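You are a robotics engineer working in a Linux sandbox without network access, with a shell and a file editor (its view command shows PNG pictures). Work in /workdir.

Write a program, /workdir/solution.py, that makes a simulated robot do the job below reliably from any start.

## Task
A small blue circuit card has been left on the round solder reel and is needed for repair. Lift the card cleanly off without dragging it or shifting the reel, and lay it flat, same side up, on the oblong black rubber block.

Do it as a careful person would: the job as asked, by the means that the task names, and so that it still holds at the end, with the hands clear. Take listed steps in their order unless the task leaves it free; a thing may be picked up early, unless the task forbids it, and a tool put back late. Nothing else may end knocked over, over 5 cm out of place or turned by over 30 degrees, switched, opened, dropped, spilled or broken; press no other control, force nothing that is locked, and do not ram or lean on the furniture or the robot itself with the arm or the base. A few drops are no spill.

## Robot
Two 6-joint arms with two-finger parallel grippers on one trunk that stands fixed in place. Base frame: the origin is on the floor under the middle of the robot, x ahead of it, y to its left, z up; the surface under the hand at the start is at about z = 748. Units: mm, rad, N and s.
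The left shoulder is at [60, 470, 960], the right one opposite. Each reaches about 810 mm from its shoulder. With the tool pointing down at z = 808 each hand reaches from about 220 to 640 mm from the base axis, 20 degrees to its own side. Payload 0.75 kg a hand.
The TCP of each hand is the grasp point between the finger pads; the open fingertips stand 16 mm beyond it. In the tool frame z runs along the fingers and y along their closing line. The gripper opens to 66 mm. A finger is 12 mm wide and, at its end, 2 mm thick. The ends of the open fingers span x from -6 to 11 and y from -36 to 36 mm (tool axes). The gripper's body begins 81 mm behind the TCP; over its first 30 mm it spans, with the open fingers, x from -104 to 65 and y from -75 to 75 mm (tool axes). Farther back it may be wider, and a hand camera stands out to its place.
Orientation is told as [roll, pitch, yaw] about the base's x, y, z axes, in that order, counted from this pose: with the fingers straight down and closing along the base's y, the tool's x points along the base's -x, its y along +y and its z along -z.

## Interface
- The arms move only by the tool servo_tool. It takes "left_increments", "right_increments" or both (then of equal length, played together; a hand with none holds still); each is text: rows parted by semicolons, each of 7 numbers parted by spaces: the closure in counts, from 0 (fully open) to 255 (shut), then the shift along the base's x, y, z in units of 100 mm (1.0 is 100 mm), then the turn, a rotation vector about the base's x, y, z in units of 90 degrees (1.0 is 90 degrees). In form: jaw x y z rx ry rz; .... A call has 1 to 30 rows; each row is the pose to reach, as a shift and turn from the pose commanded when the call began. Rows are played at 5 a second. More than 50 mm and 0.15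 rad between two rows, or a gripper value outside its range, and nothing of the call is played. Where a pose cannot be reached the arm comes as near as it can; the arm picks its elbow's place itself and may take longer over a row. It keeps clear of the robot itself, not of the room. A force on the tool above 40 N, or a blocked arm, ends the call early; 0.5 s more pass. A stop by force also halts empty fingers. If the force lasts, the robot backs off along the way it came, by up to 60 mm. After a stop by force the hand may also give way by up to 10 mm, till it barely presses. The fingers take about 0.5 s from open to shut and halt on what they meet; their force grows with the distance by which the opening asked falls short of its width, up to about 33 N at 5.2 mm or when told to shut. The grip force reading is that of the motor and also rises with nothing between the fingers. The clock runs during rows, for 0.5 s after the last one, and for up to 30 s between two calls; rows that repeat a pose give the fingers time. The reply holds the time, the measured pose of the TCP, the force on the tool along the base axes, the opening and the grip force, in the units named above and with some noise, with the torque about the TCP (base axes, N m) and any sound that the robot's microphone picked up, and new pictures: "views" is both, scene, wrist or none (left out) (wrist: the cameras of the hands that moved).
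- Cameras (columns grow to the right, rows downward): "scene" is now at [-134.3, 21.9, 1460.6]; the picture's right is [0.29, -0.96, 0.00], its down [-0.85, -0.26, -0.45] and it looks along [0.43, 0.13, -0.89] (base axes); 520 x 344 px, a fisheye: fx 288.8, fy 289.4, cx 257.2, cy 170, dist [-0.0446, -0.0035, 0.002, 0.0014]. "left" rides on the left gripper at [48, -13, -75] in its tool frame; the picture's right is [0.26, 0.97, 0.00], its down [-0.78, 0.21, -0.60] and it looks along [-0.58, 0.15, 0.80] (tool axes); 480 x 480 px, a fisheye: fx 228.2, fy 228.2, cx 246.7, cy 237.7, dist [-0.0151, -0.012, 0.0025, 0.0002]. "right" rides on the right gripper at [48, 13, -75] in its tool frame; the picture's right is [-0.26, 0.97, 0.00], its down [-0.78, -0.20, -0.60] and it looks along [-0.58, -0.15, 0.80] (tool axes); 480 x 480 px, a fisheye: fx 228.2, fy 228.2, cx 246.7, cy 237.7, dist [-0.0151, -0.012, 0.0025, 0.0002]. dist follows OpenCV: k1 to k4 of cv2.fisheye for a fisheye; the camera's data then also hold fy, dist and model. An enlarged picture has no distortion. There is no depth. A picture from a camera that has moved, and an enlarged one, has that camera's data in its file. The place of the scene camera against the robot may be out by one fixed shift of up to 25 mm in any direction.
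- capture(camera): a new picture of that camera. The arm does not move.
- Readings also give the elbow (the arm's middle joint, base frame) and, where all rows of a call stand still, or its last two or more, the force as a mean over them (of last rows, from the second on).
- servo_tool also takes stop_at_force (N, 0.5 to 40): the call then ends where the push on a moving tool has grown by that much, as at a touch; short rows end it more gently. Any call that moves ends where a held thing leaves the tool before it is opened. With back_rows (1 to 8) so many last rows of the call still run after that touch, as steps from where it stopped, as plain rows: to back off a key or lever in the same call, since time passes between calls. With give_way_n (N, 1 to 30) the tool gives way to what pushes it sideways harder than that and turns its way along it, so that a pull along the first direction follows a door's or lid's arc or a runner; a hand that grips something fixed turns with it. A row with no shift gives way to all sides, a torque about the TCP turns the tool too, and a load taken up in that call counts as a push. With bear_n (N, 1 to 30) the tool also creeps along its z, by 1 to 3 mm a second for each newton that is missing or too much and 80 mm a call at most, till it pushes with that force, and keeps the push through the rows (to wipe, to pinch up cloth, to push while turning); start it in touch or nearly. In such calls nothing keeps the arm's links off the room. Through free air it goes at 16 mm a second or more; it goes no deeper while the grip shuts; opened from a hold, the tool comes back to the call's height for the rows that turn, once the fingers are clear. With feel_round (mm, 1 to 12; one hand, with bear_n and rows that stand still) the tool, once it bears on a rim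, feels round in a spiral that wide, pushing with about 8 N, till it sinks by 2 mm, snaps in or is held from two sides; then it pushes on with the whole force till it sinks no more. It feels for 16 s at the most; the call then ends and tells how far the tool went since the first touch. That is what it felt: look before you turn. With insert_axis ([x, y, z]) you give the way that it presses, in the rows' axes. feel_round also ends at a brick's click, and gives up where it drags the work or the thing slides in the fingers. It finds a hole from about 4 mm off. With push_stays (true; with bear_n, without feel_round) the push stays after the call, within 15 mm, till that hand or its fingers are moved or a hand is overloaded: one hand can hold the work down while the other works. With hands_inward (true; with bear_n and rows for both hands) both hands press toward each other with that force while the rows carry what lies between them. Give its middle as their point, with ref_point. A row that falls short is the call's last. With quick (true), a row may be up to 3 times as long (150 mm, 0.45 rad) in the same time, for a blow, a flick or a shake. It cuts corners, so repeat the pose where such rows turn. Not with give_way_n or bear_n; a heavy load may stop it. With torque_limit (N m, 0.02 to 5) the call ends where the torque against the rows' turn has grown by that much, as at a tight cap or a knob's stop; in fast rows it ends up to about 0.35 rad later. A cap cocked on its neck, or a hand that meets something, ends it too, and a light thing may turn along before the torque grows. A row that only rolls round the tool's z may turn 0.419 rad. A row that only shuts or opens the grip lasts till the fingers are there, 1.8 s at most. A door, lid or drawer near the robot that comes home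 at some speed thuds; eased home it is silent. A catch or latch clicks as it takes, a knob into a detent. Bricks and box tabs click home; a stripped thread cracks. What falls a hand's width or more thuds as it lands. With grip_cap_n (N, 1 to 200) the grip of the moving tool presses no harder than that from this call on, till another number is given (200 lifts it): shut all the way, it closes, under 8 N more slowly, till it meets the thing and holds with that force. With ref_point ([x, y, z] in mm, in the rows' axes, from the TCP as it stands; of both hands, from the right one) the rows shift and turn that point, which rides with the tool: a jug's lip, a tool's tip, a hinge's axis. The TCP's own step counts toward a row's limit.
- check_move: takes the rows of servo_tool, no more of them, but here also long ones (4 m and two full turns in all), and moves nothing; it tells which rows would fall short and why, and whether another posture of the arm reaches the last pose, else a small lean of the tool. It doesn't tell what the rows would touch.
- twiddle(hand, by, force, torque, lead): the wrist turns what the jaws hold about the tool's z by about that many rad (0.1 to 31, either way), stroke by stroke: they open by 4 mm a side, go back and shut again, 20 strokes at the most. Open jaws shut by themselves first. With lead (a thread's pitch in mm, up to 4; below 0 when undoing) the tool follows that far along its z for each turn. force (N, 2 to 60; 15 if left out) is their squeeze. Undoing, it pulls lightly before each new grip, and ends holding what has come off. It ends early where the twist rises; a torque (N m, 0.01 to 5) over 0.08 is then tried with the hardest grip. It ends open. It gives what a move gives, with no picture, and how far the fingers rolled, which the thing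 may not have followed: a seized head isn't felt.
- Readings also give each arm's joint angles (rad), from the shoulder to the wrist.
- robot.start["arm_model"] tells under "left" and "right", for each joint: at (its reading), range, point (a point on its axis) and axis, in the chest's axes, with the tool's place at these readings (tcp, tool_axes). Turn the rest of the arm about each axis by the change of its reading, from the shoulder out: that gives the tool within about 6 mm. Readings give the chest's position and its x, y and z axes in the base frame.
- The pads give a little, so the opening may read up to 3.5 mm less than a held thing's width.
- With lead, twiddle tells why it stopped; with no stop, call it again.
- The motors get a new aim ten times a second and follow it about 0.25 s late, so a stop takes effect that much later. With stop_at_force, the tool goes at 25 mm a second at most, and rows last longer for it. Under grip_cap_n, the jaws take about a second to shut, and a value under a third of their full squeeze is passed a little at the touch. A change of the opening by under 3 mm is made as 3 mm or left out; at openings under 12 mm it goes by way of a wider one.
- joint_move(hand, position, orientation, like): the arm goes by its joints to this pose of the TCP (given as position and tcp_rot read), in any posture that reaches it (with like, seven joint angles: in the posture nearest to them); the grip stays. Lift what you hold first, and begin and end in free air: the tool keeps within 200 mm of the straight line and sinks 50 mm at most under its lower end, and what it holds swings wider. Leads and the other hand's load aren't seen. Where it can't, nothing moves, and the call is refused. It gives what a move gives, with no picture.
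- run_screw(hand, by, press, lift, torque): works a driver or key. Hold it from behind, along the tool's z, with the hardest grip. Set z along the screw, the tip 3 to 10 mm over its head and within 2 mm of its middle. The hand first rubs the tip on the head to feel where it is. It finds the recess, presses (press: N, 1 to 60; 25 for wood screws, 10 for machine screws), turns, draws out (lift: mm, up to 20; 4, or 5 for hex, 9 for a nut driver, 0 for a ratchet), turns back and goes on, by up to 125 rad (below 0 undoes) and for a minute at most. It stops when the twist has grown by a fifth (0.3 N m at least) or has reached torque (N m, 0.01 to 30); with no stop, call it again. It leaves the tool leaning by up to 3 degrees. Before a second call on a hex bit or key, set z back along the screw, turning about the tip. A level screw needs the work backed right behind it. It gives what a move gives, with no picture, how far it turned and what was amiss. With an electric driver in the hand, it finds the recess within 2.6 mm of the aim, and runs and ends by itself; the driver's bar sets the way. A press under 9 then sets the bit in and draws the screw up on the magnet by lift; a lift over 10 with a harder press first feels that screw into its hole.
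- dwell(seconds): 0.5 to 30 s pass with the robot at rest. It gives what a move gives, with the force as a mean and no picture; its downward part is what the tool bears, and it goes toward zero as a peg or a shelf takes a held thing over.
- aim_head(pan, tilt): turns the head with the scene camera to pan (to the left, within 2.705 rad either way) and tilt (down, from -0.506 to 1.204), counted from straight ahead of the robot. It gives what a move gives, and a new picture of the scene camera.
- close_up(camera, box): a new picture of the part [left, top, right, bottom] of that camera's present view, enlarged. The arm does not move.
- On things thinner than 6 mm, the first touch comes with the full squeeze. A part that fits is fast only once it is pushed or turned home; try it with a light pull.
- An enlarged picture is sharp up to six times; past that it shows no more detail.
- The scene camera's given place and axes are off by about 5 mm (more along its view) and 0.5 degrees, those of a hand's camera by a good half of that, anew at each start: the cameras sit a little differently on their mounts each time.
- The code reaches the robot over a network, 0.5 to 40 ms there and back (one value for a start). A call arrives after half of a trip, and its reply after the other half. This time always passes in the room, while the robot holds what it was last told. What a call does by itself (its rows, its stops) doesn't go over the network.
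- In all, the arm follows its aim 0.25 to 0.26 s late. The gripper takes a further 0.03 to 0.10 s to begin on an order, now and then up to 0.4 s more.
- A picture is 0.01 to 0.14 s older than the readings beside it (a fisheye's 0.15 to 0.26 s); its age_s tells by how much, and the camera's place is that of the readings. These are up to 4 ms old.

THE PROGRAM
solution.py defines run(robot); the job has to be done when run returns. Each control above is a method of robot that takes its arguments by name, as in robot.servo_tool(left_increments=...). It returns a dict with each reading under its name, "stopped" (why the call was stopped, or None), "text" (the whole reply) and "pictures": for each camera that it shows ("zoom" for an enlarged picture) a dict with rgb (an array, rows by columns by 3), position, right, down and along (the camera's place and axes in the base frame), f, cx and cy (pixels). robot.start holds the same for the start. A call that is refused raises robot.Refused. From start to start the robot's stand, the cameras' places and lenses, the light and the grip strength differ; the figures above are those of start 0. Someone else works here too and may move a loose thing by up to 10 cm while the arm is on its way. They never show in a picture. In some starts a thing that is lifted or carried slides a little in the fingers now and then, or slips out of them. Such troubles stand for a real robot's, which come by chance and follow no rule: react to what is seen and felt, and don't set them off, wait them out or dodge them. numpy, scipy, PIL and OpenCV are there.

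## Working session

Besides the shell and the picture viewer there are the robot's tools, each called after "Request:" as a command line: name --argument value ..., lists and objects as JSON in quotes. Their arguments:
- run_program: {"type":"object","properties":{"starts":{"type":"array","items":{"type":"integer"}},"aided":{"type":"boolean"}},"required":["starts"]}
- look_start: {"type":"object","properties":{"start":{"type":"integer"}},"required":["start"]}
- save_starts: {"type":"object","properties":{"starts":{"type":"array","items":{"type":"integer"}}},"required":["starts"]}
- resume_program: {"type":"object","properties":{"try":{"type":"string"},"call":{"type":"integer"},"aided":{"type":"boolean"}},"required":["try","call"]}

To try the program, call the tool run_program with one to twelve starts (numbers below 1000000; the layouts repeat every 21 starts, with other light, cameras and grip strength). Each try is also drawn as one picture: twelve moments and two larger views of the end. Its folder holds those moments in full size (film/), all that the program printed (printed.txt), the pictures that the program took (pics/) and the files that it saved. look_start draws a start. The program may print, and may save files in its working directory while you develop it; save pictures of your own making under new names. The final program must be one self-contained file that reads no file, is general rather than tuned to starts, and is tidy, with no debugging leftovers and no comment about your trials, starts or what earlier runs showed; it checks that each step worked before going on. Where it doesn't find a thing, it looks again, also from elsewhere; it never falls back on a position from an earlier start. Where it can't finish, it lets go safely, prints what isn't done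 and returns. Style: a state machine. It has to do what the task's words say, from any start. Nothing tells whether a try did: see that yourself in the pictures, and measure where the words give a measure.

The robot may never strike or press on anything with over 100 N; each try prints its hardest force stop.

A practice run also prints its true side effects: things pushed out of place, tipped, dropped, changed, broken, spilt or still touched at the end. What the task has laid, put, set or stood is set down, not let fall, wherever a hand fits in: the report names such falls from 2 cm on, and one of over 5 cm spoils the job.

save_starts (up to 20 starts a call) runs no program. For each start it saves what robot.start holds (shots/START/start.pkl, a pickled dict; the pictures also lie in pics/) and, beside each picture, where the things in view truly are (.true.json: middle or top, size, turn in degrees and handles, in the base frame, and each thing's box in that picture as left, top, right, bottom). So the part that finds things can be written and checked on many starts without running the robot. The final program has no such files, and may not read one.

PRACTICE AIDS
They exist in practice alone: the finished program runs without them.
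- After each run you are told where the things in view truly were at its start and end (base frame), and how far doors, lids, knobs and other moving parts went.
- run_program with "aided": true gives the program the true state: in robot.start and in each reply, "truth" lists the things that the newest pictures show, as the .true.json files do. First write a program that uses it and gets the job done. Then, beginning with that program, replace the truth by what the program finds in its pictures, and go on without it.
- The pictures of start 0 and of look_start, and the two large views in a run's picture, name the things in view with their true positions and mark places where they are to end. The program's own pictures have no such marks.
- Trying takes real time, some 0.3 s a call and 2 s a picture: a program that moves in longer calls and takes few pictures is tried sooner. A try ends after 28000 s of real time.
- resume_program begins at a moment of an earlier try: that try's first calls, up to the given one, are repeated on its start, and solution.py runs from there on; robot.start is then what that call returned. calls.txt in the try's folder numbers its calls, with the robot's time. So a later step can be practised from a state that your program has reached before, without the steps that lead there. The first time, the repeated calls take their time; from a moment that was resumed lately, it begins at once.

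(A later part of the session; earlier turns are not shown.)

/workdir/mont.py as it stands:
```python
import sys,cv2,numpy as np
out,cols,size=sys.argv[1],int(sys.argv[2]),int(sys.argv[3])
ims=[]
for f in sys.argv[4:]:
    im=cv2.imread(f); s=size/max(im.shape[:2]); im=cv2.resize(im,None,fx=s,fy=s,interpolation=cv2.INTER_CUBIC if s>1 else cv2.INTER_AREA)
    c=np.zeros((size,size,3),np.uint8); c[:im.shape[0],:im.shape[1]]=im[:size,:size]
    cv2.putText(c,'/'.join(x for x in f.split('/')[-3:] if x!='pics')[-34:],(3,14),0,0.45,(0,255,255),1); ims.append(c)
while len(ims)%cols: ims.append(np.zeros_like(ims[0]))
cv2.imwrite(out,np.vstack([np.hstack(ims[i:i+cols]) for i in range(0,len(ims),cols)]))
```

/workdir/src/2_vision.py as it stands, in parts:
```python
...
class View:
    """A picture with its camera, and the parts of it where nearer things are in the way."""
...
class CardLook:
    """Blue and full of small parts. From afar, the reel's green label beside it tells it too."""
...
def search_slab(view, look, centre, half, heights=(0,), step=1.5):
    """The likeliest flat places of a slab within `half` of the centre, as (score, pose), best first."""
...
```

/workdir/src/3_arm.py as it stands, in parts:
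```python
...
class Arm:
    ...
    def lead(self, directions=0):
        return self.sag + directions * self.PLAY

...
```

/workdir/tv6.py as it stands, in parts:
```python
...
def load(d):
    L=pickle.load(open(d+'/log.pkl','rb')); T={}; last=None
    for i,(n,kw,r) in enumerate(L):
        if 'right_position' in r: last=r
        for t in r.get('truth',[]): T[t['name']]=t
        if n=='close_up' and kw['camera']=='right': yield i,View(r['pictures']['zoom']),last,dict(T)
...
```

Request:
run_program --starts '[0,1,2,3,4,5]' --aided true

```text
start 0: the program ran to its end; ended at 68 s after 57 calls; force stops 0; side effects: none; picture: runs/016_start0/film.png
truly, at the start (base frame, mm): blue spare phone board middle [478.0, -15.0, 788.0], turned -92.0 degrees; black hard rubber block middle [385.0, 75.0, 766.0], turned -80.0 degrees; solder reel middle [487.0, -24.0, 775.0], turned -90.0 degrees; zoom knob middle [395.0, 265.0, 947.0], turned to 60.0 degrees (shut 0.0, open 240.0); microscope head middle [426.0, 260.0, 939.0], slid to -0.5 (shut -20.0, open 30.0); ring lamp dial middle [378.0, 267.0, 866.0], turned to 0.0 degrees (shut 0.0, open 180.0); gold screwdriver middle [423.0, -139.0, 767.0], turned -9.0 degrees; small phone display middle [394.0, -128.0, 761.0], turned -136.0 degrees; syringe plunger middle [450.0, -148.0, 780.0], slid to 0.0 (shut 0.0, open 45.0); steel tweezers leaf middle [373.0, -45.0, 767.0], turned to -0.0 degrees (shut 0.0, open 4.0); steel tweezers middle [380.0, -36.0, 767.0], turned 77.0 degrees; hot-air gun middle [428.0, 139.0, 789.0], turned -61.0 degrees; narrow charging board middle [405.0, -76.0, 762.0], turned -171.0 degrees; grey rubber boot middle [412.0, -158.0, 762.0], turned -115.0 degrees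; cream paper strip middle [421.0, -104.0, 760.0], its own corners [[408.0, -99.0, 760.0], [408.0, -109.0, 760.0], [434.0, -109.0, 760.0], [434.0, -99.0, 760.0]], 100% lying open; paper scrap middle [449.0, -128.0, 760.0], its own corners [[433.0, -117.0, 760.0], [431.0, -134.0, 760.0], [465.0, -138.0, 760.0], [467.0, -121.0, 760.0]], 100% lying open
truly, at the end (base frame, mm): blue spare phone board middle [386.0, 75.0, 772.0], turned -79.0 degrees; black hard rubber block middle [385.0, 75.0, 766.0], turned -80.0 degrees; solder reel middle [487.0, -24.0, 775.0], turned -90.0 degrees; hot-air gun middle [429.0, 138.0, 789.0], turned -61.0 degrees; burnt charging port middle [408.0, 24.0, 765.0], turned -89.0 degrees; red silicone mat middle [450.0, 52.0, 761.0], turned -90.0 degrees; phone board middle [421.0, 14.0, 764.0], turned -89.0 degrees; microscope head middle [426.0, 260.0, 939.0], slid to -0.5 (shut -20.0, open 30.0); zoom knob middle [395.0, 265.0, 947.0], turned to 60.0 degrees (shut 0.0, open 240.0); ring lamp dial middle [378.0, 267.0, 866.0], turned to 0.0 degrees (shut 0.0, open 180.0); steel tweezers leaf middle [373.0, -45.0, 767.0], turned to -0.0 degrees (shut 0.0, open 4.0); steel tweezers middle [380.0, -36.0, 767.0], turned 77.0 degrees; small shield can middle [435.0, -66.0, 761.0], turned -90.0 degrees; narrow charging board middle [405.0, -76.0, 762.0], turned -171.0 degrees; scrap microphone board middle [451.0, -78.0, 763.0], turned -162.0 degrees; focus knob middle [565.0, 241.0, 863.0], turned to -4.9 degrees (shut -200.0, open 300.0)
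truly, parts that move: zoom knob turns from 0 (shut) to 240 (open) degrees: 60 at the start, 60 to 60 on the way, 60 at the end; microscope head slides from -20 (shut) to 30 (open) mm: -0.5 at the start, -0.5 to -0.5 on the way, -0.5 at the end; ring lamp dial turns from 0 (shut) to 180 (open) degrees: 0 at the start, 0 to 0 on the way, 0 at the end; syringe plunger slides from 0 (shut) to 45 (open) mm: 0 at the start, 0 to 0 on the way, 0 at the end; steel tweezers leaf turns from 0 (shut) to 4 (open) degrees: -0 at the start, -0 to -0 on the way, -0 at the end; focus knob turns from -200 (shut) to 300 (open) degrees: -4.9 at the start, -4.9 to -4.9 on the way, -4.9 at the end

start 1: the program ran to its end; ended at 75 s after 57 calls; force stops 0; side effects: none; picture: runs/016_start1/film.png
truly, at the start (base frame, mm): blue spare phone board middle [429.0, 34.0, 788.0], turned -92.0 degrees; black hard rubber block middle [335.0, 125.0, 766.0], turned -80.0 degrees; solder reel middle [437.0, 26.0, 775.0], turned -90.0 degrees; zoom knob middle [345.0, 315.0, 947.0], turned to 60.0 degrees (shut 0.0, open 240.0); microscope head middle [376.0, 310.0, 939.0], slid to -0.3 (shut -20.0, open 30.0); ring lamp dial middle [328.0, 317.0, 866.0], turned to 0.0 degrees (shut 0.0, open 180.0); focus knob middle [515.0, 291.0, 863.0], turned to -3.2 degrees (shut -200.0, open 300.0); hot-air gun middle [378.0, 188.0, 789.0], turned -61.0 degrees; syringe plunger middle [400.0, -98.0, 780.0], slid to 0.0 (shut 0.0, open 45.0); gold screwdriver middle [373.0, -89.0, 767.0], turned -9.0 degrees; grey rubber boot middle [362.0, -107.0, 762.0], turned -115.0 degrees; small phone display middle [344.0, -78.0, 761.0], turned -136.0 degrees; cream paper strip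 middle [371.0, -54.0, 760.0], its own corners [[358.0, -49.0, 760.0], [358.0, -59.0, 760.0], [384.0, -59.0, 760.0], [384.0, -49.0, 760.0]], 100% lying open; paper scrap middle [399.0, -78.0, 760.0], its own corners [[383.0, -67.0, 760.0], [381.0, -84.0, 760.0], [415.0, -88.0, 760.0], [417.0, -71.0, 760.0]], 100% lying open; narrow charging board middle [355.0, -26.0, 762.0], turned -171.0 degrees; flux syringe middle [469.0, -103.0, 776.0], turned 175.0 degrees
truly, at the end (base frame, mm): blue spare phone board middle [336.0, 123.0, 772.0], turned -80.0 degrees; black hard rubber block middle [335.0, 126.0, 766.0], turned -80.0 degrees; solder reel middle [434.0, 28.0, 775.0], turned -90.0 degrees; hot-air gun middle [381.0, 185.0, 789.0], turned -61.0 degrees; burnt charging port middle [358.0, 74.0, 765.0], turned -89.0 degrees; red silicone mat middle [400.0, 102.0, 761.0], turned -90.0 degrees; phone board middle [371.0, 64.0, 764.0], turned -89.0 degrees; ring lamp dial middle [328.0, 317.0, 866.0], turned to 0.0 degrees (shut 0.0, open 180.0); microscope head middle [376.0, 310.0, 939.0], slid to -0.3 (shut -20.0, open 30.0); steel tweezers leaf middle [323.0, 5.0, 767.0], turned to -0.0 degrees (shut 0.0, open 4.0); steel tweezers middle [330.0, 14.0, 767.0], turned 77.0 degrees; zoom knob middle [345.0, 315.0, 947.0], turned to 60.0 degrees (shut 0.0, open 240.0); small shield can middle [385.0, -15.0, 761.0], turned -90.0 degrees; narrow charging board middle [355.0, -26.0, 762.0], turned -171.0 degrees; scrap microphone board middle [401.0, -28.0, 763.0], turned -162.0 degrees; focus knob middle [515.0, 291.0, 863.0], turned to -3.2 degrees (shut -200.0, open 300.0)
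truly, parts that move: zoom knob turns from 0 (shut) to 240 (open) degrees: 60 at the start, 60 to 60 on the way, 60 at the end; microscope head slides from -20 (shut) to 30 (open) mm: -0.3 at the start, -0.3 to -0.3 on the way, -0.3 at the end; ring lamp dial turns from 0 (shut) to 180 (open) degrees: 0 at the start, 0 to 0 on the way, 0 at the end; focus knob turns from -200 (shut) to 300 (open) degrees: -3.2 at the start, -3.2 to -3.2 on the way, -3.2 at the end; syringe plunger slides from 0 (shut) to 45 (open) mm: 0 at the start, 0 to 0 on the way, 0 at the end; steel tweezers leaf turns from 0 (shut) to 4 (open) degrees: -0 at the start, -0 to -0 on the way, -0 at the end

start 2: the program ran to its end; ended at 66 s after 52 calls; force stops 0; side effects: none; picture: runs/016_start2/film.png
truly, at the start (base frame, mm): blue spare phone board middle [430.0, -16.0, 788.0], turned -92.0 degrees; black hard rubber block middle [335.0, 75.0, 766.0], turned -80.0 degrees; solder reel middle [437.0, -24.0, 775.0], turned -90.0 degrees; zoom knob middle [345.0, 265.0, 947.0], turned to 60.0 degrees (shut 0.0, open 240.0); microscope head middle [376.0, 260.0, 939.0], slid to -0.3 (shut -20.0, open 30.0); ring lamp dial middle [328.0, 267.0, 866.0], turned to 0.0 degrees (shut 0.0, open 180.0); steel tweezers leaf middle [323.0, -45.0, 767.0], turned to -0.0 degrees (shut 0.0, open 4.0); steel tweezers middle [330.0, -36.0, 767.0], turned 77.0 degrees; narrow charging board middle [355.0, -76.0, 762.0], turned -171.0 degrees; small phone display middle [344.0, -128.0, 761.0], turned -136.0 degrees; gold screwdriver middle [373.0, -139.0, 767.0], turned -9.0 degrees; cream paper strip middle [371.0, -104.0, 760.0], its own corners [[358.0, -99.0, 760.0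], [358.0, -109.0, 760.0], [384.0, -109.0, 760.0], [384.0, -99.0, 760.0]], 100% lying open; syringe plunger middle [400.0, -148.0, 780.0], slid to 0.0 (shut 0.0, open 45.0); phone board middle [371.0, 14.0, 764.0], turned -89.0 degrees; scrap microphone board middle [401.0, -78.0, 763.0], turned -162.0 degrees; paper scrap middle [399.0, -128.0, 760.0], its own corners [[383.0, -117.0, 760.0], [381.0, -134.0, 760.0], [415.0, -138.0, 760.0], [417.0, -121.0, 760.0]], 100% lying open
truly, at the end (base frame, mm): blue spare phone board middle [336.0, 74.0, 772.0], turned -80.0 degrees; black hard rubber block middle [335.0, 75.0, 766.0], turned -80.0 degrees; solder reel middle [436.0, -23.0, 775.0], turned -90.0 degrees; hot-air gun middle [380.0, 136.0, 789.0], turned -61.0 degrees; burnt charging port middle [358.0, 24.0, 765.0], turned -89.0 degrees; red silicone mat middle [400.0, 52.0, 761.0], turned -90.0 degrees; phone board middle [371.0, 14.0, 764.0], turned -89.0 degrees; microscope head middle [376.0, 260.0, 939.0], slid to -0.3 (shut -20.0, open 30.0); ring lamp dial middle [328.0, 267.0, 866.0], turned to 0.0 degrees (shut 0.0, open 180.0); zoom knob middle [345.0, 265.0, 947.0], turned to 60.0 degrees (shut 0.0, open 240.0); steel tweezers leaf middle [323.0, -45.0, 767.0], turned to -0.0 degrees (shut 0.0, open 4.0); steel tweezers middle [330.0, -36.0, 767.0], turned 77.0 degrees; small shield can middle [385.0, -65.0, 761.0], turned -90.0 degrees; narrow charging board middle [355.0, -76.0, 762.0], turned -171.0 degrees; scrap microphone board middle [401.0, -78.0, 763.0], turned -162.0 degrees; focus knob middle [515.0, 241.0, 863.0], turned to -3.2 degrees (shut -200.0, open 300.0)
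truly, parts that move: zoom knob turns from 0 (shut) to 240 (open) degrees: 60 at the start, 60 to 60 on the way, 60 at the end; microscope head slides from -20 (shut) to 30 (open) mm: -0.3 at the start, -0.3 to -0.3 on the way, -0.3 at the end; ring lamp dial turns from 0 (shut) to 180 (open) degrees: 0 at the start, 0 to 0 on the way, 0 at the end; steel tweezers leaf turns from 0 (shut) to 4 (open) degrees: -0 at the start, -0 to -0 on the way, -0 at the end; syringe plunger slides from 0 (shut) to 45 (open) mm: 0 at the start, 0 to 0 on the way, 0 at the end; focus knob turns from -200 (shut) to 300 (open) degrees: -3.2 at the start, -3.2 to -3.2 on the way, -3.2 at the end

start 3: the program ran to its end; ended at 12 s after 9 calls; force stops 1, the hardest at 40 N; side effects: none; picture: runs/016_start3/film.png
truly, at the start (base frame, mm): blue spare phone board middle [480.0, -16.0, 788.0], turned -92.0 degrees; black hard rubber block middle [385.0, 75.0, 766.0], turned -80.0 degrees; solder reel middle [487.0, -24.0, 775.0], turned -90.0 degrees; zoom knob middle [395.0, 265.0, 947.0], turned to 60.0 degrees (shut 0.0, open 240.0); microscope head middle [426.0, 260.0, 939.0], slid to -0.3 (shut -20.0, open 30.0); ring lamp dial middle [378.0, 267.0, 866.0], turned to 0.0 degrees (shut 0.0, open 180.0); hot-air gun middle [428.0, 139.0, 789.0], turned -61.0 degrees; focus knob middle [565.0, 241.0, 863.0], turned to -3.2 degrees (shut -200.0, open 300.0); steel tweezers leaf middle [373.0, -45.0, 767.0], turned to -0.0 degrees (shut 0.0, open 4.0); lid middle [426.0, 327.0, 787.0], turned -90.0 degrees; steel tweezers middle [380.0, -36.0, 767.0], turned 77.0 degrees; white coded backlight module middle [409.0, 298.0, 761.0], turned -98.0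 degrees; red silicone mat middle [450.0, 52.0, 761.0], turned -90.0 degrees; small phone display middle [394.0, -128.0, 761.0], turned -136.0 degrees; phone board middle [421.0, 14.0, 764.0], turned -89.0 degrees; narrow charging board middle [405.0, -76.0, 762.0], turned -171.0 degrees
truly, at the end (base frame, mm): blue spare phone board middle [478.0, -15.0, 788.0], turned -92.0 degrees; black hard rubber block middle [385.0, 75.0, 766.0], turned -80.0 degrees; solder reel middle [487.0, -24.0, 775.0], turned -90.0 degrees; blue side cutters middle [557.0, -82.0, 771.0], turned -90.0 degrees; stubby blue screwdriver middle [565.0, -30.0, 764.0], turned 37.0 degrees; teal cleaning toothbrush middle [572.0, -57.0, 768.0], turned -148.0 degrees; green wiping cloth middle [475.0, -94.0, 764.0], its own corners [[436.0, -66.0, 762.0], [437.0, -124.0, 763.0], [511.0, -120.0, 768.0], [514.0, -68.0, 768.0]], 93% lying open; flux syringe middle [518.0, -153.0, 776.0], turned 175.0 degrees; scrap microphone board middle [451.0, -78.0, 763.0], turned -162.0 degrees; thin black cable offcut middle [597.0, 10.0, 773.0]; side cutters arm middle [602.0, -102.0, 768.0], turned to -0.0 degrees (shut 0.0, open 26.0); solder practice board middle [600.0, -87.0, 761.0], turned -78.0 degrees; black speaker box middle [491.0, -145.0, 764.0], turned -90.0 degrees; syringe plunger middle [450.0, -148.0, 780.0], slid to 0.0 (shut 0.0, open 45.0); clear tape roll middle [585.0, 32.0, 768.0], turned 28.0 degrees; paper scrap middle [449.0, -128.0, 760.0], its own corners [[433.0, -117.0, 760.0], [431.0, -134.0, 760.0], [465.0, -138.0, 760.0], [467.0, -121.0, 760.0]], 100% lying open
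truly, parts that move: zoom knob turns from 0 (shut) to 240 (open) degrees: 60 at the start, 60 to 60 on the way, 60 at the end; microscope head slides from -20 (shut) to 30 (open) mm: -0.3 at the start, -0.3 to -0.3 on the way, -0.3 at the end; ring lamp dial turns from 0 (shut) to 180 (open) degrees: 0 at the start, 0 to 0 on the way, 0 at the end; focus knob turns from -200 (shut) to 300 (open) degrees: -3.2 at the start, -3.2 to -3.2 on the way, -3.2 at the end; steel tweezers leaf turns from 0 (shut) to 4 (open) degrees: -0 at the start, -0 to -0 on the way, -0 at the end; syringe plunger slides from 0 (shut) to 45 (open) mm: 0 at the start, 0 to 0 on the way, 0 at the end; side cutters arm turns from 0 (shut) to 26 (open) degrees: -0 at the start, -0 to -0 on the way, -0 at the end
FIND_CARD was halted: stopped (right hand): the force on the tool passed its limit at 40 N (the readings are from after the stop); the commanded pose is now the measured one
Not done.

start 4: the program ran to its end; ended at 61 s after 48 calls; force stops 1, the hardest at 40 N; side effects: none; picture: runs/016_start4/film.png
truly, at the start (base frame, mm): blue spare phone board middle [429.0, 34.0, 788.0], turned -92.0 degrees; black hard rubber block middle [335.0, 125.0, 766.0], turned -80.0 degrees; solder reel middle [437.0, 26.0, 775.0], turned -90.0 degrees; microscope head middle [375.0, 310.0, 939.0], slid to -0.3 (shut -20.0, open 30.0); zoom knob middle [345.0, 315.0, 947.0], turned to 60.0 degrees (shut 0.0, open 240.0); ring lamp dial middle [328.0, 317.0, 866.0], turned to 0.0 degrees (shut 0.0, open 180.0); syringe plunger middle [400.0, -98.0, 780.0], slid to 0.0 (shut 0.0, open 45.0); gold screwdriver middle [373.0, -89.0, 767.0], turned -9.0 degrees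; small phone display middle [344.0, -78.0, 761.0], turned -136.0 degrees; narrow charging board middle [355.0, -26.0, 762.0], turned -171.0 degrees; steel tweezers middle [330.0, 14.0, 767.0], turned 77.0 degrees; cream paper strip middle [371.0, -54.0, 760.0], its own corners [[358.0, -49.0, 760.0], [358.0, -59.0, 760.0], [384.0, -59.0, 760.0], [384.0, -49.0, 760.0]], 100% lying open; steel tweezers leaf middle [323.0, 5.0, 767.0], turned to -0.0 degrees (shut 0.0, open 4.0); grey rubber boot middle [362.0, -107.0, 762.0], turned -115.0 degrees; scrap microphone board middle [401.0, -28.0, 763.0], turned -162.0 degrees; small shield can middle [385.0, -15.0, 761.0], turned -90.0 degrees
truly, at the end (base frame, mm): blue spare phone board middle [335.0, 126.0, 772.0], turned -81.0 degrees; black hard rubber block middle [335.0, 125.0, 766.0], turned -80.0 degrees; solder reel middle [437.0, 26.0, 775.0], turned -90.0 degrees; hot-air gun middle [379.0, 188.0, 789.0], turned -61.0 degrees; burnt charging port middle [358.0, 74.0, 765.0], turned -89.0 degrees; phone board middle [371.0, 64.0, 764.0], turned -89.0 degrees; red silicone mat middle [400.0, 102.0, 761.0], turned -90.0 degrees; microscope head middle [375.0, 310.0, 939.0], slid to -0.3 (shut -20.0, open 30.0); zoom knob middle [345.0, 315.0, 947.0], turned to 60.0 degrees (shut 0.0, open 240.0); steel tweezers leaf middle [323.0, 5.0, 767.0], turned to -0.0 degrees (shut 0.0, open 4.0); steel tweezers middle [330.0, 14.0, 767.0], turned 77.0 degrees; ring lamp dial middle [328.0, 317.0, 866.0], turned to 0.0 degrees (shut 0.0, open 180.0); small shield can middle [385.0, -15.0, 761.0], turned -90.0 degrees; narrow charging board middle [355.0, -26.0, 762.0], turned -171.0 degrees; scrap microphone board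 middle [401.0, -28.0, 763.0], turned -162.0 degrees; cream paper strip middle [371.0, -54.0, 760.0], its own corners [[358.0, -49.0, 760.0], [358.0, -59.0, 760.0], [384.0, -59.0, 760.0], [384.0, -49.0, 760.0]], 100% lying open
truly, parts that move: microscope head slides from -20 (shut) to 30 (open) mm: -0.3 at the start, -0.3 to -0.3 on the way, -0.3 at the end; zoom knob turns from 0 (shut) to 240 (open) degrees: 60 at the start, 60 to 60 on the way, 60 at the end; ring lamp dial turns from 0 (shut) to 180 (open) degrees: 0 at the start, 0 to 0 on the way, 0 at the end; syringe plunger slides from 0 (shut) to 45 (open) mm: 0 at the start, 0 to 0 on the way, 0 at the end; steel tweezers leaf turns from 0 (shut) to 4 (open) degrees: -0 at the start, -0 to -0 on the way, -0 at the end; focus knob turns from -200 (shut) to 300 (open) degrees: -3.2 at the start, -3.2 to -3.2 on the way, -3.2 at the end
VERIFY was halted: stopped in row 9 (right hand): the force on the tool passed its limit at 40 N (the readings are from after the stop); the commanded pose is now the measured one
Not done.

start 5: the program ran to its end; ended at 64 s after 50 calls; force stops 0; side effects: none; picture: runs/016_start5/film.png
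truly, at the start (base frame, mm): blue spare phone board middle [430.0, -16.0, 788.0], turned -92.0 degrees; black hard rubber block middle [335.0, 75.0, 766.0], turned -80.0 degrees; solder reel middle [437.0, -24.0, 775.0], turned -90.0 degrees; zoom knob middle [345.0, 265.0, 947.0], turned to 60.0 degrees (shut 0.0, open 240.0); microscope head middle [376.0, 260.0, 939.0], slid to -0.3 (shut -20.0, open 30.0); ring lamp dial middle [328.0, 267.0, 866.0], turned to 0.0 degrees (shut 0.0, open 180.0); focus knob middle [515.0, 241.0, 863.0], turned to -3.2 degrees (shut -200.0, open 300.0); hot-air gun middle [378.0, 139.0, 789.0], turned -61.0 degrees; microscope middle [425.0, 349.0, 895.0], turned -98.0 degrees; lid middle [376.0, 327.0, 787.0], turned -90.0 degrees; green tip cleaner tin middle [376.0, 327.0, 781.0], turned -90.0 degrees; white coded backlight module middle [359.0, 298.0, 761.0], turned -98.0 degrees; red test probe middle [322.0, 373.0, 779.0], turned -111.0 degrees; white cable offcut middle [286.0, 373.0, 778.0]; steel tweezers leaf middle [323.0, -45.0, 767.0], turned to -0.0 degrees (shut 0.0, open 4.0); steel tweezers middle [330.0, -36.0, 767.0], turned 77.0 degrees
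truly, at the end (base frame, mm): blue spare phone board middle [336.0, 75.0, 772.0], turned -80.0 degrees; black hard rubber block middle [335.0, 75.0, 766.0], turned -80.0 degrees; solder reel middle [436.0, -23.0, 775.0], turned -90.0 degrees; hot-air gun middle [379.0, 137.0, 789.0], turned -61.0 degrees; burnt charging port middle [358.0, 24.0, 765.0], turned -89.0 degrees; red silicone mat middle [400.0, 52.0, 761.0], turned -90.0 degrees; phone board middle [371.0, 14.0, 764.0], turned -89.0 degrees; microscope head middle [376.0, 260.0, 939.0], slid to -0.3 (shut -20.0, open 30.0); zoom knob middle [345.0, 265.0, 947.0], turned to 60.0 degrees (shut 0.0, open 240.0); steel tweezers leaf middle [323.0, -45.0, 767.0], turned to -0.0 degrees (shut 0.0, open 4.0); steel tweezers middle [330.0, -36.0, 767.0], turned 77.0 degrees; small shield can middle [385.0, -65.0, 761.0], turned -90.0 degrees; narrow charging board middle [355.0, -76.0, 762.0], turned -171.0 degrees; scrap microphone board middle [401.0, -78.0, 763.0], turned -162.0 degrees; focus knob middle [515.0, 241.0, 863.0], turned to -3.2 degrees (shut -200.0, open 300.0); cream paper strip middle [371.0, -104.0, 760.0], its own corners [[358.0, -99.0, 760.0], [358.0, -109.0, 760.0], [384.0, -109.0, 760.0], [384.0, -99.0, 760.0]], 100% lying open
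truly, parts that move: zoom knob turns from 0 (shut) to 240 (open) degrees: 60 at the start, 60 to 60 on the way, 60 at the end; microscope head slides from -20 (shut) to 30 (open) mm: -0.3 at the start, -0.3 to -0.3 on the way, -0.3 at the end; ring lamp dial turns from 0 (shut) to 180 (open) degrees: 0 at the start, 0 to 0 on the way, 0 at the end; focus knob turns from -200 (shut) to 300 (open) degrees: -3.2 at the start, -3.2 to -3.2 on the way, -3.2 at the end; steel tweezers leaf turns from 0 (shut) to 4 (open) degrees: -0 at the start, -0 to -0 on the way, -0 at the end; syringe plunger slides from 0 (shut) to 45 (open) mm: 0 at the start, 0 to 0 on the way, 0 at the end
```

```bash
cd /workdir && cat runs/016_start3/trace.txt | cut -c1-200; for s in 0 1 2 4 5; do echo == $s; sed -n '/^CARRY/,$p' runs/016_start$s/trace.txt | sed 's/ sag \[.*//; s/blue \[.*sold/sold/; s/ y-90.0 t0 blac.*//' | cut -c1-170 | grep -v -- '-> [DLR]' ; done
```

```text
SURVEY
   2 t=2.6 swing [ 273.6  -96.6 1107.2] sag [  0 -20  -4   0   1   0]
  -> FIND_CARD card - block [411.4  69.2 765.0] y102.0 s0.0 q [1.05, 0.32, 0.98, 0.0, 1.89, 1.05] op 66.0 0.2 | blue [478.0, -15.0, 788.0] y-92.0 t0 sold [487.0, -24.0, 775.0] y-90.0 t0 blac [385.0, 7
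FIND_CARD
   5 t=6.3 swing [ 478.5  -49.2 1028.6] sag [  0 -20 -10   1   2   1]
   6 t=9.5 want [  34.3   34.9 -154.3] got [  34.8   34.2 -158.3] dq [   9  265   18   19 -280  -91] err [  0 -19  27   5 -18  -5] sag [  0 -33  -2   2  -3   0] op 66.0
  -> FIND_CARD card [546.5 -82.8 775.0] y12.0 s0.0 block [411.4  69.2 765.0] y102.0 s0.0 q [0.69, 1.03, 0.58, 0.35, 1.27, 2.2] op 66.0 0.0 | blue [478.0, -15.0, 788.0] y-92.0 t0 sold [487.0, -24.0, 77
FIND_CARD
   STOPPED joint_move stopped (right hand): the force on the tool passed its limit at 40 N (the readings are from after the stop); the commanded pose is now the measured one
RECOVER
  -> GIVE_UP card [546.5 -82.8 775.0] y12.0 s0.0 block [411.4  69.2 765.0] y102.0 s0.0 q [0.62, 0.93, 0.64, 0.36, 1.36, 2.14] op 66.0 0.1 | blue [478.0, -15.0, 788.0] y-92.0 t0 sold [487.0, -24.0, 775
GIVE_UP
  -> DONE card [546.5 -82.8 775.0] y12.0 s0.0 block [411.4  69.2 765.0] y102.0 s0.0 q [0.62, 0.93, 0.64, 0.36, 1.36, 2.14] op 66.0 0.1 | blue [478.0, -15.0, 788.0] y-92.0 t0 sold [487.0, -24.0, 775.0]
== 0
CARRY
   40 t=45.4 want [-87.0  11.8   1.1] got [-85.7  11.9   2.6] dq [ 107 -161  313   79 -115 -195] err [ 1  2  1  2  1 -1]
   43 t=48.2 want [ -4.4  42.7 -14.9] got [ -6.2  43.1 -13.6] dq [  57  141 -224  -48   60  106] err [-3  6 -9 -2  4 -3]
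      both True card in block [-37.1   0.5  27.1] true [-35.2   2.1  19.5] block [383.5  79.6 762.2] B [19.2 -0.1 -6.4] slope 0.4
   45 t=51.2 want [ -4.2  39.3 -14.2] got [ -5.2  38.3 -15.1] dq [  45  178 -308  -42  117   99] err [ -1   8 -20   1  12   2]
LOWER
      both True card in block [3.5 0.2 5.1] true [3.1 0.5 4.5] block [385.2  77.9 769.2] B [19.3 -0.1 -6.4] slope 0.3
      nudge [ 1.9 -1.9  1.9] [0.2 0.2 0.3] sold [487.0, -24.0, 775.0]
   47 t=53.5 want [ 2.0 -1.6  1.4] got [ 2.0 -1.8  2.7] dq [-13   0   0  37   7 -36] err [ 1  1  2 -4 -5  2]
      both True card in block [ 1.5 -1.4  7.2] true [ 1.8 -1.3  6.5] block [385.2  78.0 769.2] B [19.4 -0.2 -6.2] slope 1.3
   49 t=56.0 want [-0.6 -0.9 -4.2] got [-0.2 -1.1 -6.9] dq [0 6 0 0 0 0] err [ 1 -6  3  0  2  5]
      both True card in block [ 0.4 -0.8  1.0] true [-0.2 -1.0  0.5] block [385.3  78.0 769.1] B [19.5 -0.2 -6.2] slope 1.4
     cornerB in card [19.5 -0.2 -6.2] lean 22.7 yaxis [-0.2  1.6] card in block [ 0.4 -0.8  2.0]
RELEASE
   51 t=57.1 jaws 36 moved [-0.0 -0.2 -0.1] dq [0 0 1 0 0 1] op 35.4 sold [487.0, -24.0, 775.0]
   52 t=58.2 jaws 42 moved [-0.1 -0.1 -0.1] dq [ 0  0  1  0 -1  0] op 41.4 sold [487.0, -24.0, 775.0]
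   53 t=60.5 want [1.2 1.8 8.0] got [1.6 1.2 3.1] dq [  0 -12   0   0   0   0] err [  0 -11   7   3  -1  -6]
   54 t=62.9 want [1.2 1.7 8.0] got [1.6 1.5 9.0] dq [  0 -12   0   0   0   0] err [ 0  4 -5  2  3 -1]
   55 t=65.4 want [-0.0 -0.0 30.0] got [-0.5 -0.1 32.3] dq [  0 -41 -21 -11  59  22] err [ 0  5 -3 -2 -2  4]
  -> VERIFY card [386.0  78.6 771.1] y101.5 s1.4 block [385.3  78.0 769.1] y101.0 s0.0 q [0.97, 1.04, 0.71, 0.31, 1.07, 2.23] op 41.4 0.0 | sold [487.0, -24.0, 775.0]
VERIFY
   57 t=68.0 want [-0.0 -0.0 80.0] got [-0.2 -0.5 78.8] dq [   0  -39 -192  -28  221   73] err [-1  2 -7  3  3  2]
== 1
CARRY
   36 t=46.6 want [-92.6  14.6   1.1] got [-92.2  14.8   1.0] dq [ 112 -108  211  102  -15 -212] err [-1 -2  4  6 -1 -4]
   39 t=49.4 want [  5.8  42.5 -12.5] got [ 6.2 43.3 -6.8] dq [  44  147 -245  -76   30  153] err [ 1  9 -1 -5 -2  3]
      both True card in block [-34.2  -4.9  27.4] true [-33.3  -4.3  24.5] block [346.8 117.2 781.1] B [19.9 -0.1 -4.6] slope 0.2
   41 t=52.3 want [ -7.2  35.8 -14.4] got [ -7.1  36.1 -11.6] dq [  45  157 -265  -63   74  117] err [-2  7 -4  7  3 -7]
LOWER
      both True card in block [ 4.1 -4.7 13.8] true [ 4.2 -4.8 13.5] block [344.2 114.8 783.2] B [19.9 -0.1 -4.6] slope 0.3
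      nudge [-2.9 -2.2 -0.8] [0.1 0.2 1.4] sold [437.0, 26.0, 775.0]
   43 t=54.6 want [-3.0 -2.0 -0.9] got [-3.8 -2.7 -4.1] dq [  0   0   0   2  19 -19] err [  0   0 -10  -5   8   5]
      both True card in block [ 1.4 -0.9  9.7] true [ 1.0 -0.2  8.5] block [344.2 115.3 783.5] B [19.9 -0.1 -4.8] slope 0.4
   45 t=57.2 want [-0.9 -1.3 -6.7] got [-0.9 -2.0 -5.7] dq [ 0 10  0  0  0  0] err [ 0  4 -4  3 -1  0]
      both True card in block [-0.5  0.4  4.5] true [-1.0  0.2  3.5] block [344.4 115.3 783.3] B [20.0 -0.0 -4.8] slope 1.0
   47 t=59.7 want [-0.4 -0.6 -3.0] got [ 0.7 -0.7 -3.3] dq [0 5 0 0 0 0] err [ 2 -3  5  0 -2 -7]
      both True card in block [-1.9  0.3  1.2] true [-2.0  0.3  0.5] block [344.7 116.0 783.3] B [19.9 -0.0 -4.9] slope 0.3
   49 t=62.2 want [-0.2 -0.3 -1.2] got [ 0.8  0.8 -1.3] dq [0 2 0 0 0 0] err [ 1 -2  0 -7  8  7]
      both True card in block [-1.9 -0.7  1.1] true [-2.1 -0.6 -0.5] block [344.6 116.1 782.6] B [20.3 -0.0 -5.7] slope 0.6
     cornerB in card [20.3 -0.0 -5.7] lean 30.0 yaxis [-0.1  0.6] card in block [-1.9 -0.7  2.1]
RELEASE
   51 t=63.8 jaws 36 moved [-0.3 -1.5 -1.7] dq [ 0 -2  8 -2 -1 -2] op 35.6 sold [435.0, 28.0, 775.0]
   52 t=65.0 jaws 42 moved [ 0.3 -0.3  0.1] dq [ 0 -1  0 -4  1  3] op 41.6 sold [434.0, 28.0, 775.0]
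   53 t=67.3 want [1.1 1.7 8.0] got [0.5 0.2 2.7] dq [  0 -12   0   0   0   0] err [ 0 -8  0  1 -2  0]
   54 t=69.6 want [1.0 1.6 8.0] got [0.5 0.8 4.1] dq [  0 -12   0   0   0   0] err [ 0 -7  2  0 -2  3]
   55 t=72.2 want [-0.0 -0.0 30.0] got [-0.7 -0.0 29.2] dq [  0 -45 -13 -20  50  36] err [ 0 -2  1 -2 -2  1]
  -> VERIFY card [345.5 114.3 784.7] y97.2 s0.6 block [344.6 116.1 782.6] y96.9 s0.0 q [1.0, 1.05, 0.74, 0.52, 0.99, 2.25] op 41.6 0.1 | sold [434.0, 28.0, 775.0]
VERIFY
   57 t=74.8 want [-0.0  0.0 80.0] got [ 1.6 -0.7 77.9] dq [   0  -64 -144  -53  183  111] err [ 1  1 -7  4  7  0]
== 2
CARRY
   33 t=40.0 want [-85.9  16.6   0.1] got [-85.0  17.4   1.4] dq [139 -93 169 -16 -17 -79] err [ 1 -2  9  0 -7  0]
   36 t=42.8 want [ -4.4  38.4 -12.9] got [-3.5 39.1 -9.6] dq [  48  134 -216  -28   70   71] err [  1   0  12   2 -12  -8]
      both True card in block [-33.9  -2.3  24.0] true [-33.9  -2.1  22.5] block [338.8  69.5 775.2] B [19.0  0.1 -4.9] slope 0.2
   38 t=45.7 want [ -5.1  36.1 -11.0] got [-5.2 36.3 -7.5] dq [  40  167 -292  -19  117   68] err [ 0  9 -7  0  2  0]
LOWER
      both True card in block [ 3.7 -3.3 15.6] true [ 3.4 -3.6 14.5] block [337.7  68.3 775.8] B [19.2  0.0 -4.7] slope 0.2
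      nudge [-1.2 -1.3 -2.6] [0.1 0.1 0.3] sold [437.0, -24.0, 775.0]
   40 t=48.0 want [-0.9 -1.6 -2.4] got [-0.5 -1.3 -1.8] dq [ 0  0  7  0  0 -6] err [ 0  0  3  2 -1 -3]
      both True card in block [ 2.3 -2.5 14.1] true [ 1.6 -2.3 13.5] block [337.8  68.2 775.8] B [19.2  0.0 -4.7] slope 0.5
   42 t=50.5 want [ -1.5  -2.6 -11.1] got [ -1.3  -2.5 -12.2] dq [ 0 18  0  0  0  0] err [ 1  1 -5 -2  7  2]
      both True card in block [-0.2 -0.8  1.7] true [-1.2 -0.8  0.5] block [337.7  68.5 776.2] B [19.2  0.1 -4.7] slope 1.0
   44 t=53.0 want [-0.2 -0.4 -1.7] got [ 0.3 -0.3  0.5] dq [0 3 0 0 0 0] err [ 1  3  2  0 -3  2]
      both True card in block [-0.9 -0.7  2.8] true [-1.2 -0.8  1.5] block [338.1  68.7 776.2] B [19.4  0.0 -5.6] slope 0.7
     cornerB in card [19.4  0.0 -5.6] lean 15.6 yaxis [0.5 0.8] card in block [-0.9 -0.7  3.8]
RELEASE
   46 t=54.4 jaws 36 moved [ 0.2 -0.0  0.1] dq [ 0  1 -2 -2  1  0] op 35.5 sold [436.0, -23.0, 775.0]
   47 t=55.6 jaws 42 moved [-0.3  0.2  0.1] dq [0 0 0 2 0 0] op 41.3 sold [436.0, -23.0, 775.0]
   48 t=57.9 want [1.1 1.9 8.0] got [0.1 0.1 0.7] dq [  0 -13   0   0   0   0] err [  0 -13   2   0  -2   0]
   49 t=60.2 want [1.1 1.9 8.0] got [0.7 2.1 4.6] dq [  0 -13   0   0   0   0] err [ 0 -6  1 -3  4  2]
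   50 t=62.7 want [-0.0 -0.0 30.0] got [ 0.3  0.3 30.6] dq [  0 -38 -27  -6  63  16] err [ 0  1  0  0  1 -2]
  -> VERIFY card [339.0  67.8 780.0] y98.1 s0.7 block [338.1  68.7 776.2] y98.2 s0.0 q [1.04, 1.04, 0.68, 0.23, 1.24, 2.43] op 41.3 0.0 | sold [436.0, -23.0, 775.0]
VERIFY
   52 t=65.5 want [-2.7 -5.4 80.0] got [-1.8 -5.0 82.2] dq [  -1  -82 -108  -10  185   42] err [ 1 -2 11  1 -6  4]
== 4
CARRY
   29 t=36.4 want [-87.7   9.4   1.1] got [-88.1   9.1   2.8] dq [ 110 -136  269   90  -89 -182] err [ 0  4 -2  1 -2 -1]
   32 t=39.4 want [ -5.8  46.4 -15.2] got [ -4.9  45.9 -12.7] dq [  57  167 -280  -67   83  123] err [ 1  4  1  5 -5 -6]
      both True card in block [-33.7   4.3  23.6] true [-33.7   4.9  22.5] block [336.9 117.4 766.2] B [19.8  0.0 -5.1] slope 0.3
   34 t=42.2 want [ -2.3  36.6 -10.5] got [ -1.1  36.3 -12.5] dq [  36  190 -345  -50  125  108] err [  2 -15  25   2 -16  -4]
LOWER
      both True card in block [ 3.1  0.4 10.4] true [ 3.1  0.5 10.5] block [341.1 117.3 767.0] B [19.8  0.0 -5.1] slope 0.4
      nudge [ 2.6 -0.5  0.1] [ 0.3  0.2 -0.3] sold [437.0, 26.0, 775.0]
   36 t=44.3 want [ 2.4 -0.2 -0.4] got [2.8 0.5 0.4] dq [  0   0   0 -12  -6  11] err [ 0  3 -5 -1  8 -3]
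      both True card in block [ 3.1 -2.1 10.5] true [ 2.6 -2.5 10.5] block [341.2 116.9 766.9] B [19.8 -0.0 -5.1] slope 0.9
   38 t=46.8 want [-1.0 -1.8 -7.5] got [-1.3 -2.4 -9.0] dq [ 0 11  0  0  0  0] err [ 0 -1 -2  0  0  2]
      both True card in block [ 1.0 -1.2  1.9] true [ 1.0 -0.2  1.5] block [340.1 116.8 766.9] B [19.8  0.0 -5.1] slope 0.9
   40 t=49.3 want [-0.3 -0.5 -1.9] got [-0.0  0.1  0.4] dq [0 3 0 0 0 0] err [ 0  2  4  2 -3 -3]
      both True card in block [0.7 0.0 2.1] true [ 1.0 -0.2  1.5] block [341.2 117.4 766.9] B [19.9 -0.0 -4.9] slope 1.3
     cornerB in card [19.9 -0.0 -4.9] lean 30.2 yaxis [0.3 0.6] card in block [0.7 0.0 3.1]
RELEASE
   42 t=50.4 jaws 36 moved [0.4 0.4 0.1] dq [ 0  0  1  0 -4 -1] op 35.5 sold [437.0, 26.0, 775.0]
   43 t=51.3 jaws 42 moved [-0.3  0.1  0.1] dq [ 0 -1  1  0  0  0] op 41.4 sold [437.0, 26.0, 775.0]
   44 t=53.6 want [1.1 1.9 8.0] got [0.8 1.5 4.7] dq [  0 -12   0   0   0   0] err [ 0 -7  2 -2  0  0]
   45 t=55.9 want [1.1 1.8 8.0] got [0.6 2.0 7.2] dq [  0 -12   0   0   0   0] err [ 0 -5  9  0 -6 -3]
   46 t=58.5 want [-0.0 -0.0 30.0] got [ 0.2  0.1 32.5] dq [  0 -41 -19 -11  56  23] err [  0  10 -13  -1   8   4]
  -> VERIFY card [341.0 118.1 770.0] y103.4 s1.3 block [341.2 117.4 766.9] y103.8 s0.0 q [1.05, 1.14, 0.55, 0.34, 1.1, 2.29] op 41.4 0.0 | sold [437.0, 26.0, 775.0]
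VERIFY
   STOPPED servo_tool stopped in row 9 (right hand): the force on the tool passed its limit at 40 N (the readings are from after the stop); the commanded pose is now the 
RECOVER
  -> GIVE_UP card [342.1 118.2 767.0] y103.2 s4.6 block [341.2 117.4 766.9] y103.8 s0.0 q [1.05, 0.98, 0.58, 0.32, 1.22, 2.33] op 41.4 0.1 | sold [437.0, 26.0, 775.0]
GIVE_UP
== 5
CARRY
   31 t=38.5 want [-89.4  17.4   1.2] got [-90.0  18.1   1.4] dq [ 128 -114  217   68  -79 -150] err [-2  1 -2  0  4  4]
   34 t=41.4 want [ -0.6  39.9 -15.3] got [  0.1  40.1 -13.2] dq [  44  137 -209  -41   56   89] err [ 1  3  0  1 -1 -4]
      both True card in block [-35.7  -2.2  22.6] true [-35.9  -1.8  20.5] block [335.2  80.9 771.5] B [19.1 -0.2 -4.5] slope 3.0
   36 t=44.3 want [-5.5 37.3 -8.9] got [-5.7 37.4 -7.5] dq [  28  120 -193   33   44   31] err [ 0  0  5  1 -8  0]
LOWER
      both True card in block [ 3.7 -2.8 13.1] true [ 2.6 -2.5 12.5] block [334.5  79.5 773.0] B [19.4 -0.1 -4.5] slope 0.3
   38 t=46.9 want [ -1.4  -2.3 -10.1] got [-1.5 -2.6 -9.8] dq [ 0 16  0  0  0  0] err [ 0  2 -3 -2  1  3]
      both True card in block [ 0.6 -1.0  3.3] true [ 0.8 -1.2  2.5] block [334.7  79.6 773.2] B [19.9 -0.0 -5.3] slope 2.7
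   40 t=49.4 want [-0.4 -0.7 -3.0] got [-0.6 -0.2 -2.6] dq [0 5 0 0 0 0] err [ 0  0  0 -1  2  0]
      both True card in block [0.3 0.0 1.4] true [0.0 0.0 0.5] block [335.0  79.5 772.9] B [20.1 -0.1 -5.3] slope 1.4
   42 t=52.0 want [-0.2 -0.3 -1.4] got [ 0.5 -0.0 -1.4] dq [0 2 0 0 0 0] err [ 0  0 -2  0  5 -1]
      both True card in block [ 0.3 -0.9  0.7] true [-0.2 -1.0  0.5] block [334.4  79.6 772.8] B [20.2 -0.0 -5.8] slope 0.1
     cornerB in card [20.2 -0.0 -5.8] lean 21.4 yaxis [ 0.5 -0.2] card in block [ 0.3 -0.9  1.7]
RELEASE
   44 t=53.1 jaws 36 moved [-0.2 -0.6 -0.8] dq [ 0  0  2 -1  0  0] op 35.4 sold [436.0, -23.0, 775.0]
   45 t=54.2 jaws 42 moved [ 0.3 -0.1 -0.0] dq [ 0  0  0 -4  0  2] op 41.3 sold [436.0, -23.0, 775.0]
   46 t=56.6 want [1.1 1.9 8.0] got [0.9 1.0 3.9] dq [  0 -13   0   0   0   0] err [ 0 -7  0  0  1  0]
   47 t=58.9 want [1.1 1.9 8.0] got [0.2 0.8 4.7] dq [  0 -13   0   0   0   0] err [ 0 -4 -2 -2  0  3]
   48 t=61.5 want [-0.0 -0.0 30.0] got [ 0.2 -0.1 31.1] dq [  0 -46 -14 -14  57  23] err [ 0  3 -2  2  2 -1]
  -> VERIFY card [335.3  79.9 774.6] y98.2 s0.1 block [334.4  79.6 772.8] y98.9 s0.0 q [1.04, 0.93, 0.94, 0.3, 0.95, 2.32] op 41.3 0.0 | sold [436.0, -23.0, 775.0]
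VERIFY
   50 t=64.1 want [ 0.0 -0.0 80.0] got [ 0.2 -0.3 79.4] dq [   0  -81 -117  -32  190   64] err [ 0 -3  4  3 -5 -6]
```

```bash
cd /workdir && ls runs/016_start3/pics/*.png; python3 mont.py v/a.png 3 480 runs/016_start3/pics/004_zoom.png $(ls runs/016_start3/pics/*right.png | sed -n 3p) $(ls runs/016_start3/pics/*zoom.png | tail -1)
cat > e4.py <<'EOF'
from tv import *
L=pickle.load(open('runs/016_start3/log.pkl','rb'))
v=View(L[4][2]['pictures']['zoom']); 
for s,p in search_slab(v,CardLook(0.5),np.array([430.,20,775]),220,step=2): print(s,p.p,np.degrees(p.yaw))
v=View(L[7][2]['pictures']['right']); lead=search_slab(View(L[4][2]['pictures']['zoom']),CardLook(0.5),np.array([430.,20,775]),220,step=2)[0][1]
for s,p in search_slab(v,CardLook(),lead.p,110,(-24,-12,0,12,24)): print(s,p.p,np.degrees(p.yaw))
EOF
python3 e4.py
```

```text
runs/016_start3/pics/000_left.png
runs/016_start3/pics/000_right.png
runs/016_start3/pics/000_scene.png
runs/016_start3/pics/003_scene.png
runs/016_start3/pics/004_zoom.png
runs/016_start3/pics/008_right.png
runs/016_start3/pics/009_zoom.png
1.361757755279541 [516.99 -23.14 775.  ] 96.00000000000001
1.0725730657577515 [ 539.47 -186.39  775.  ] 150.0
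0.9168336391448975 [511.33 -45.86 775.  ] 6.000000000000001
0.7450065612792969 [546.54 -82.8  775.  ] 12.0
0.6896851062774658 [480.59 -19.4  799.  ] 84.0
0.5890775918960571 [547.51 -63.7  775.  ] 108.0
```

View /workdir/v/a.png

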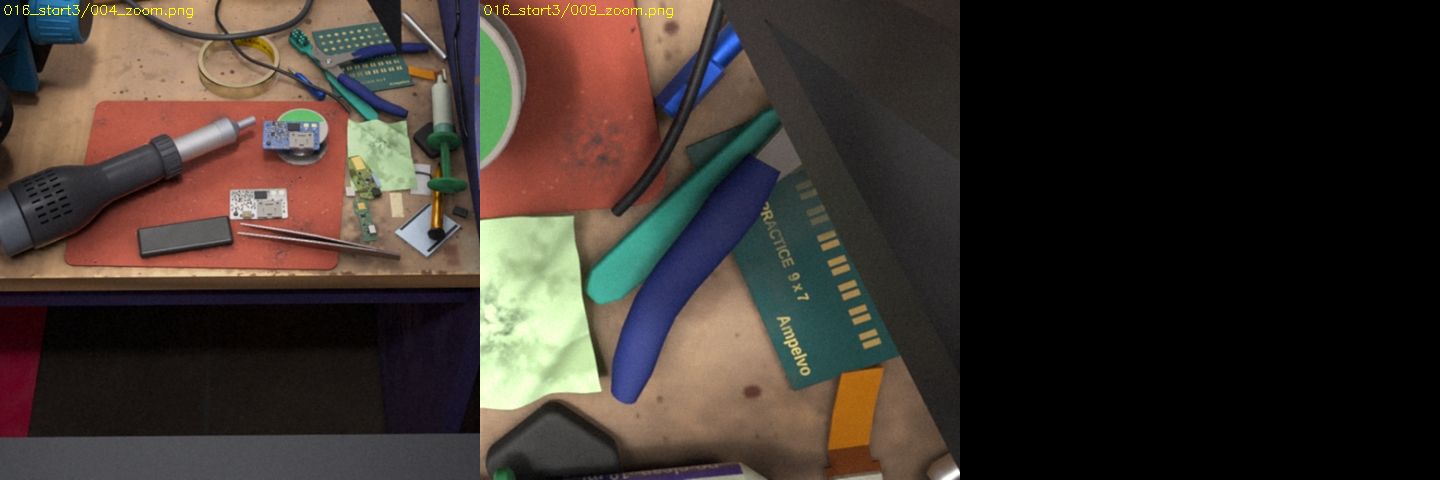

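```bash
cd /workdir && python3 mont.py v/a.png 2 700 runs/016_start3/pics/008_right.png runs/016_start0/pics/008_right.png
```

```text
(no output)
```

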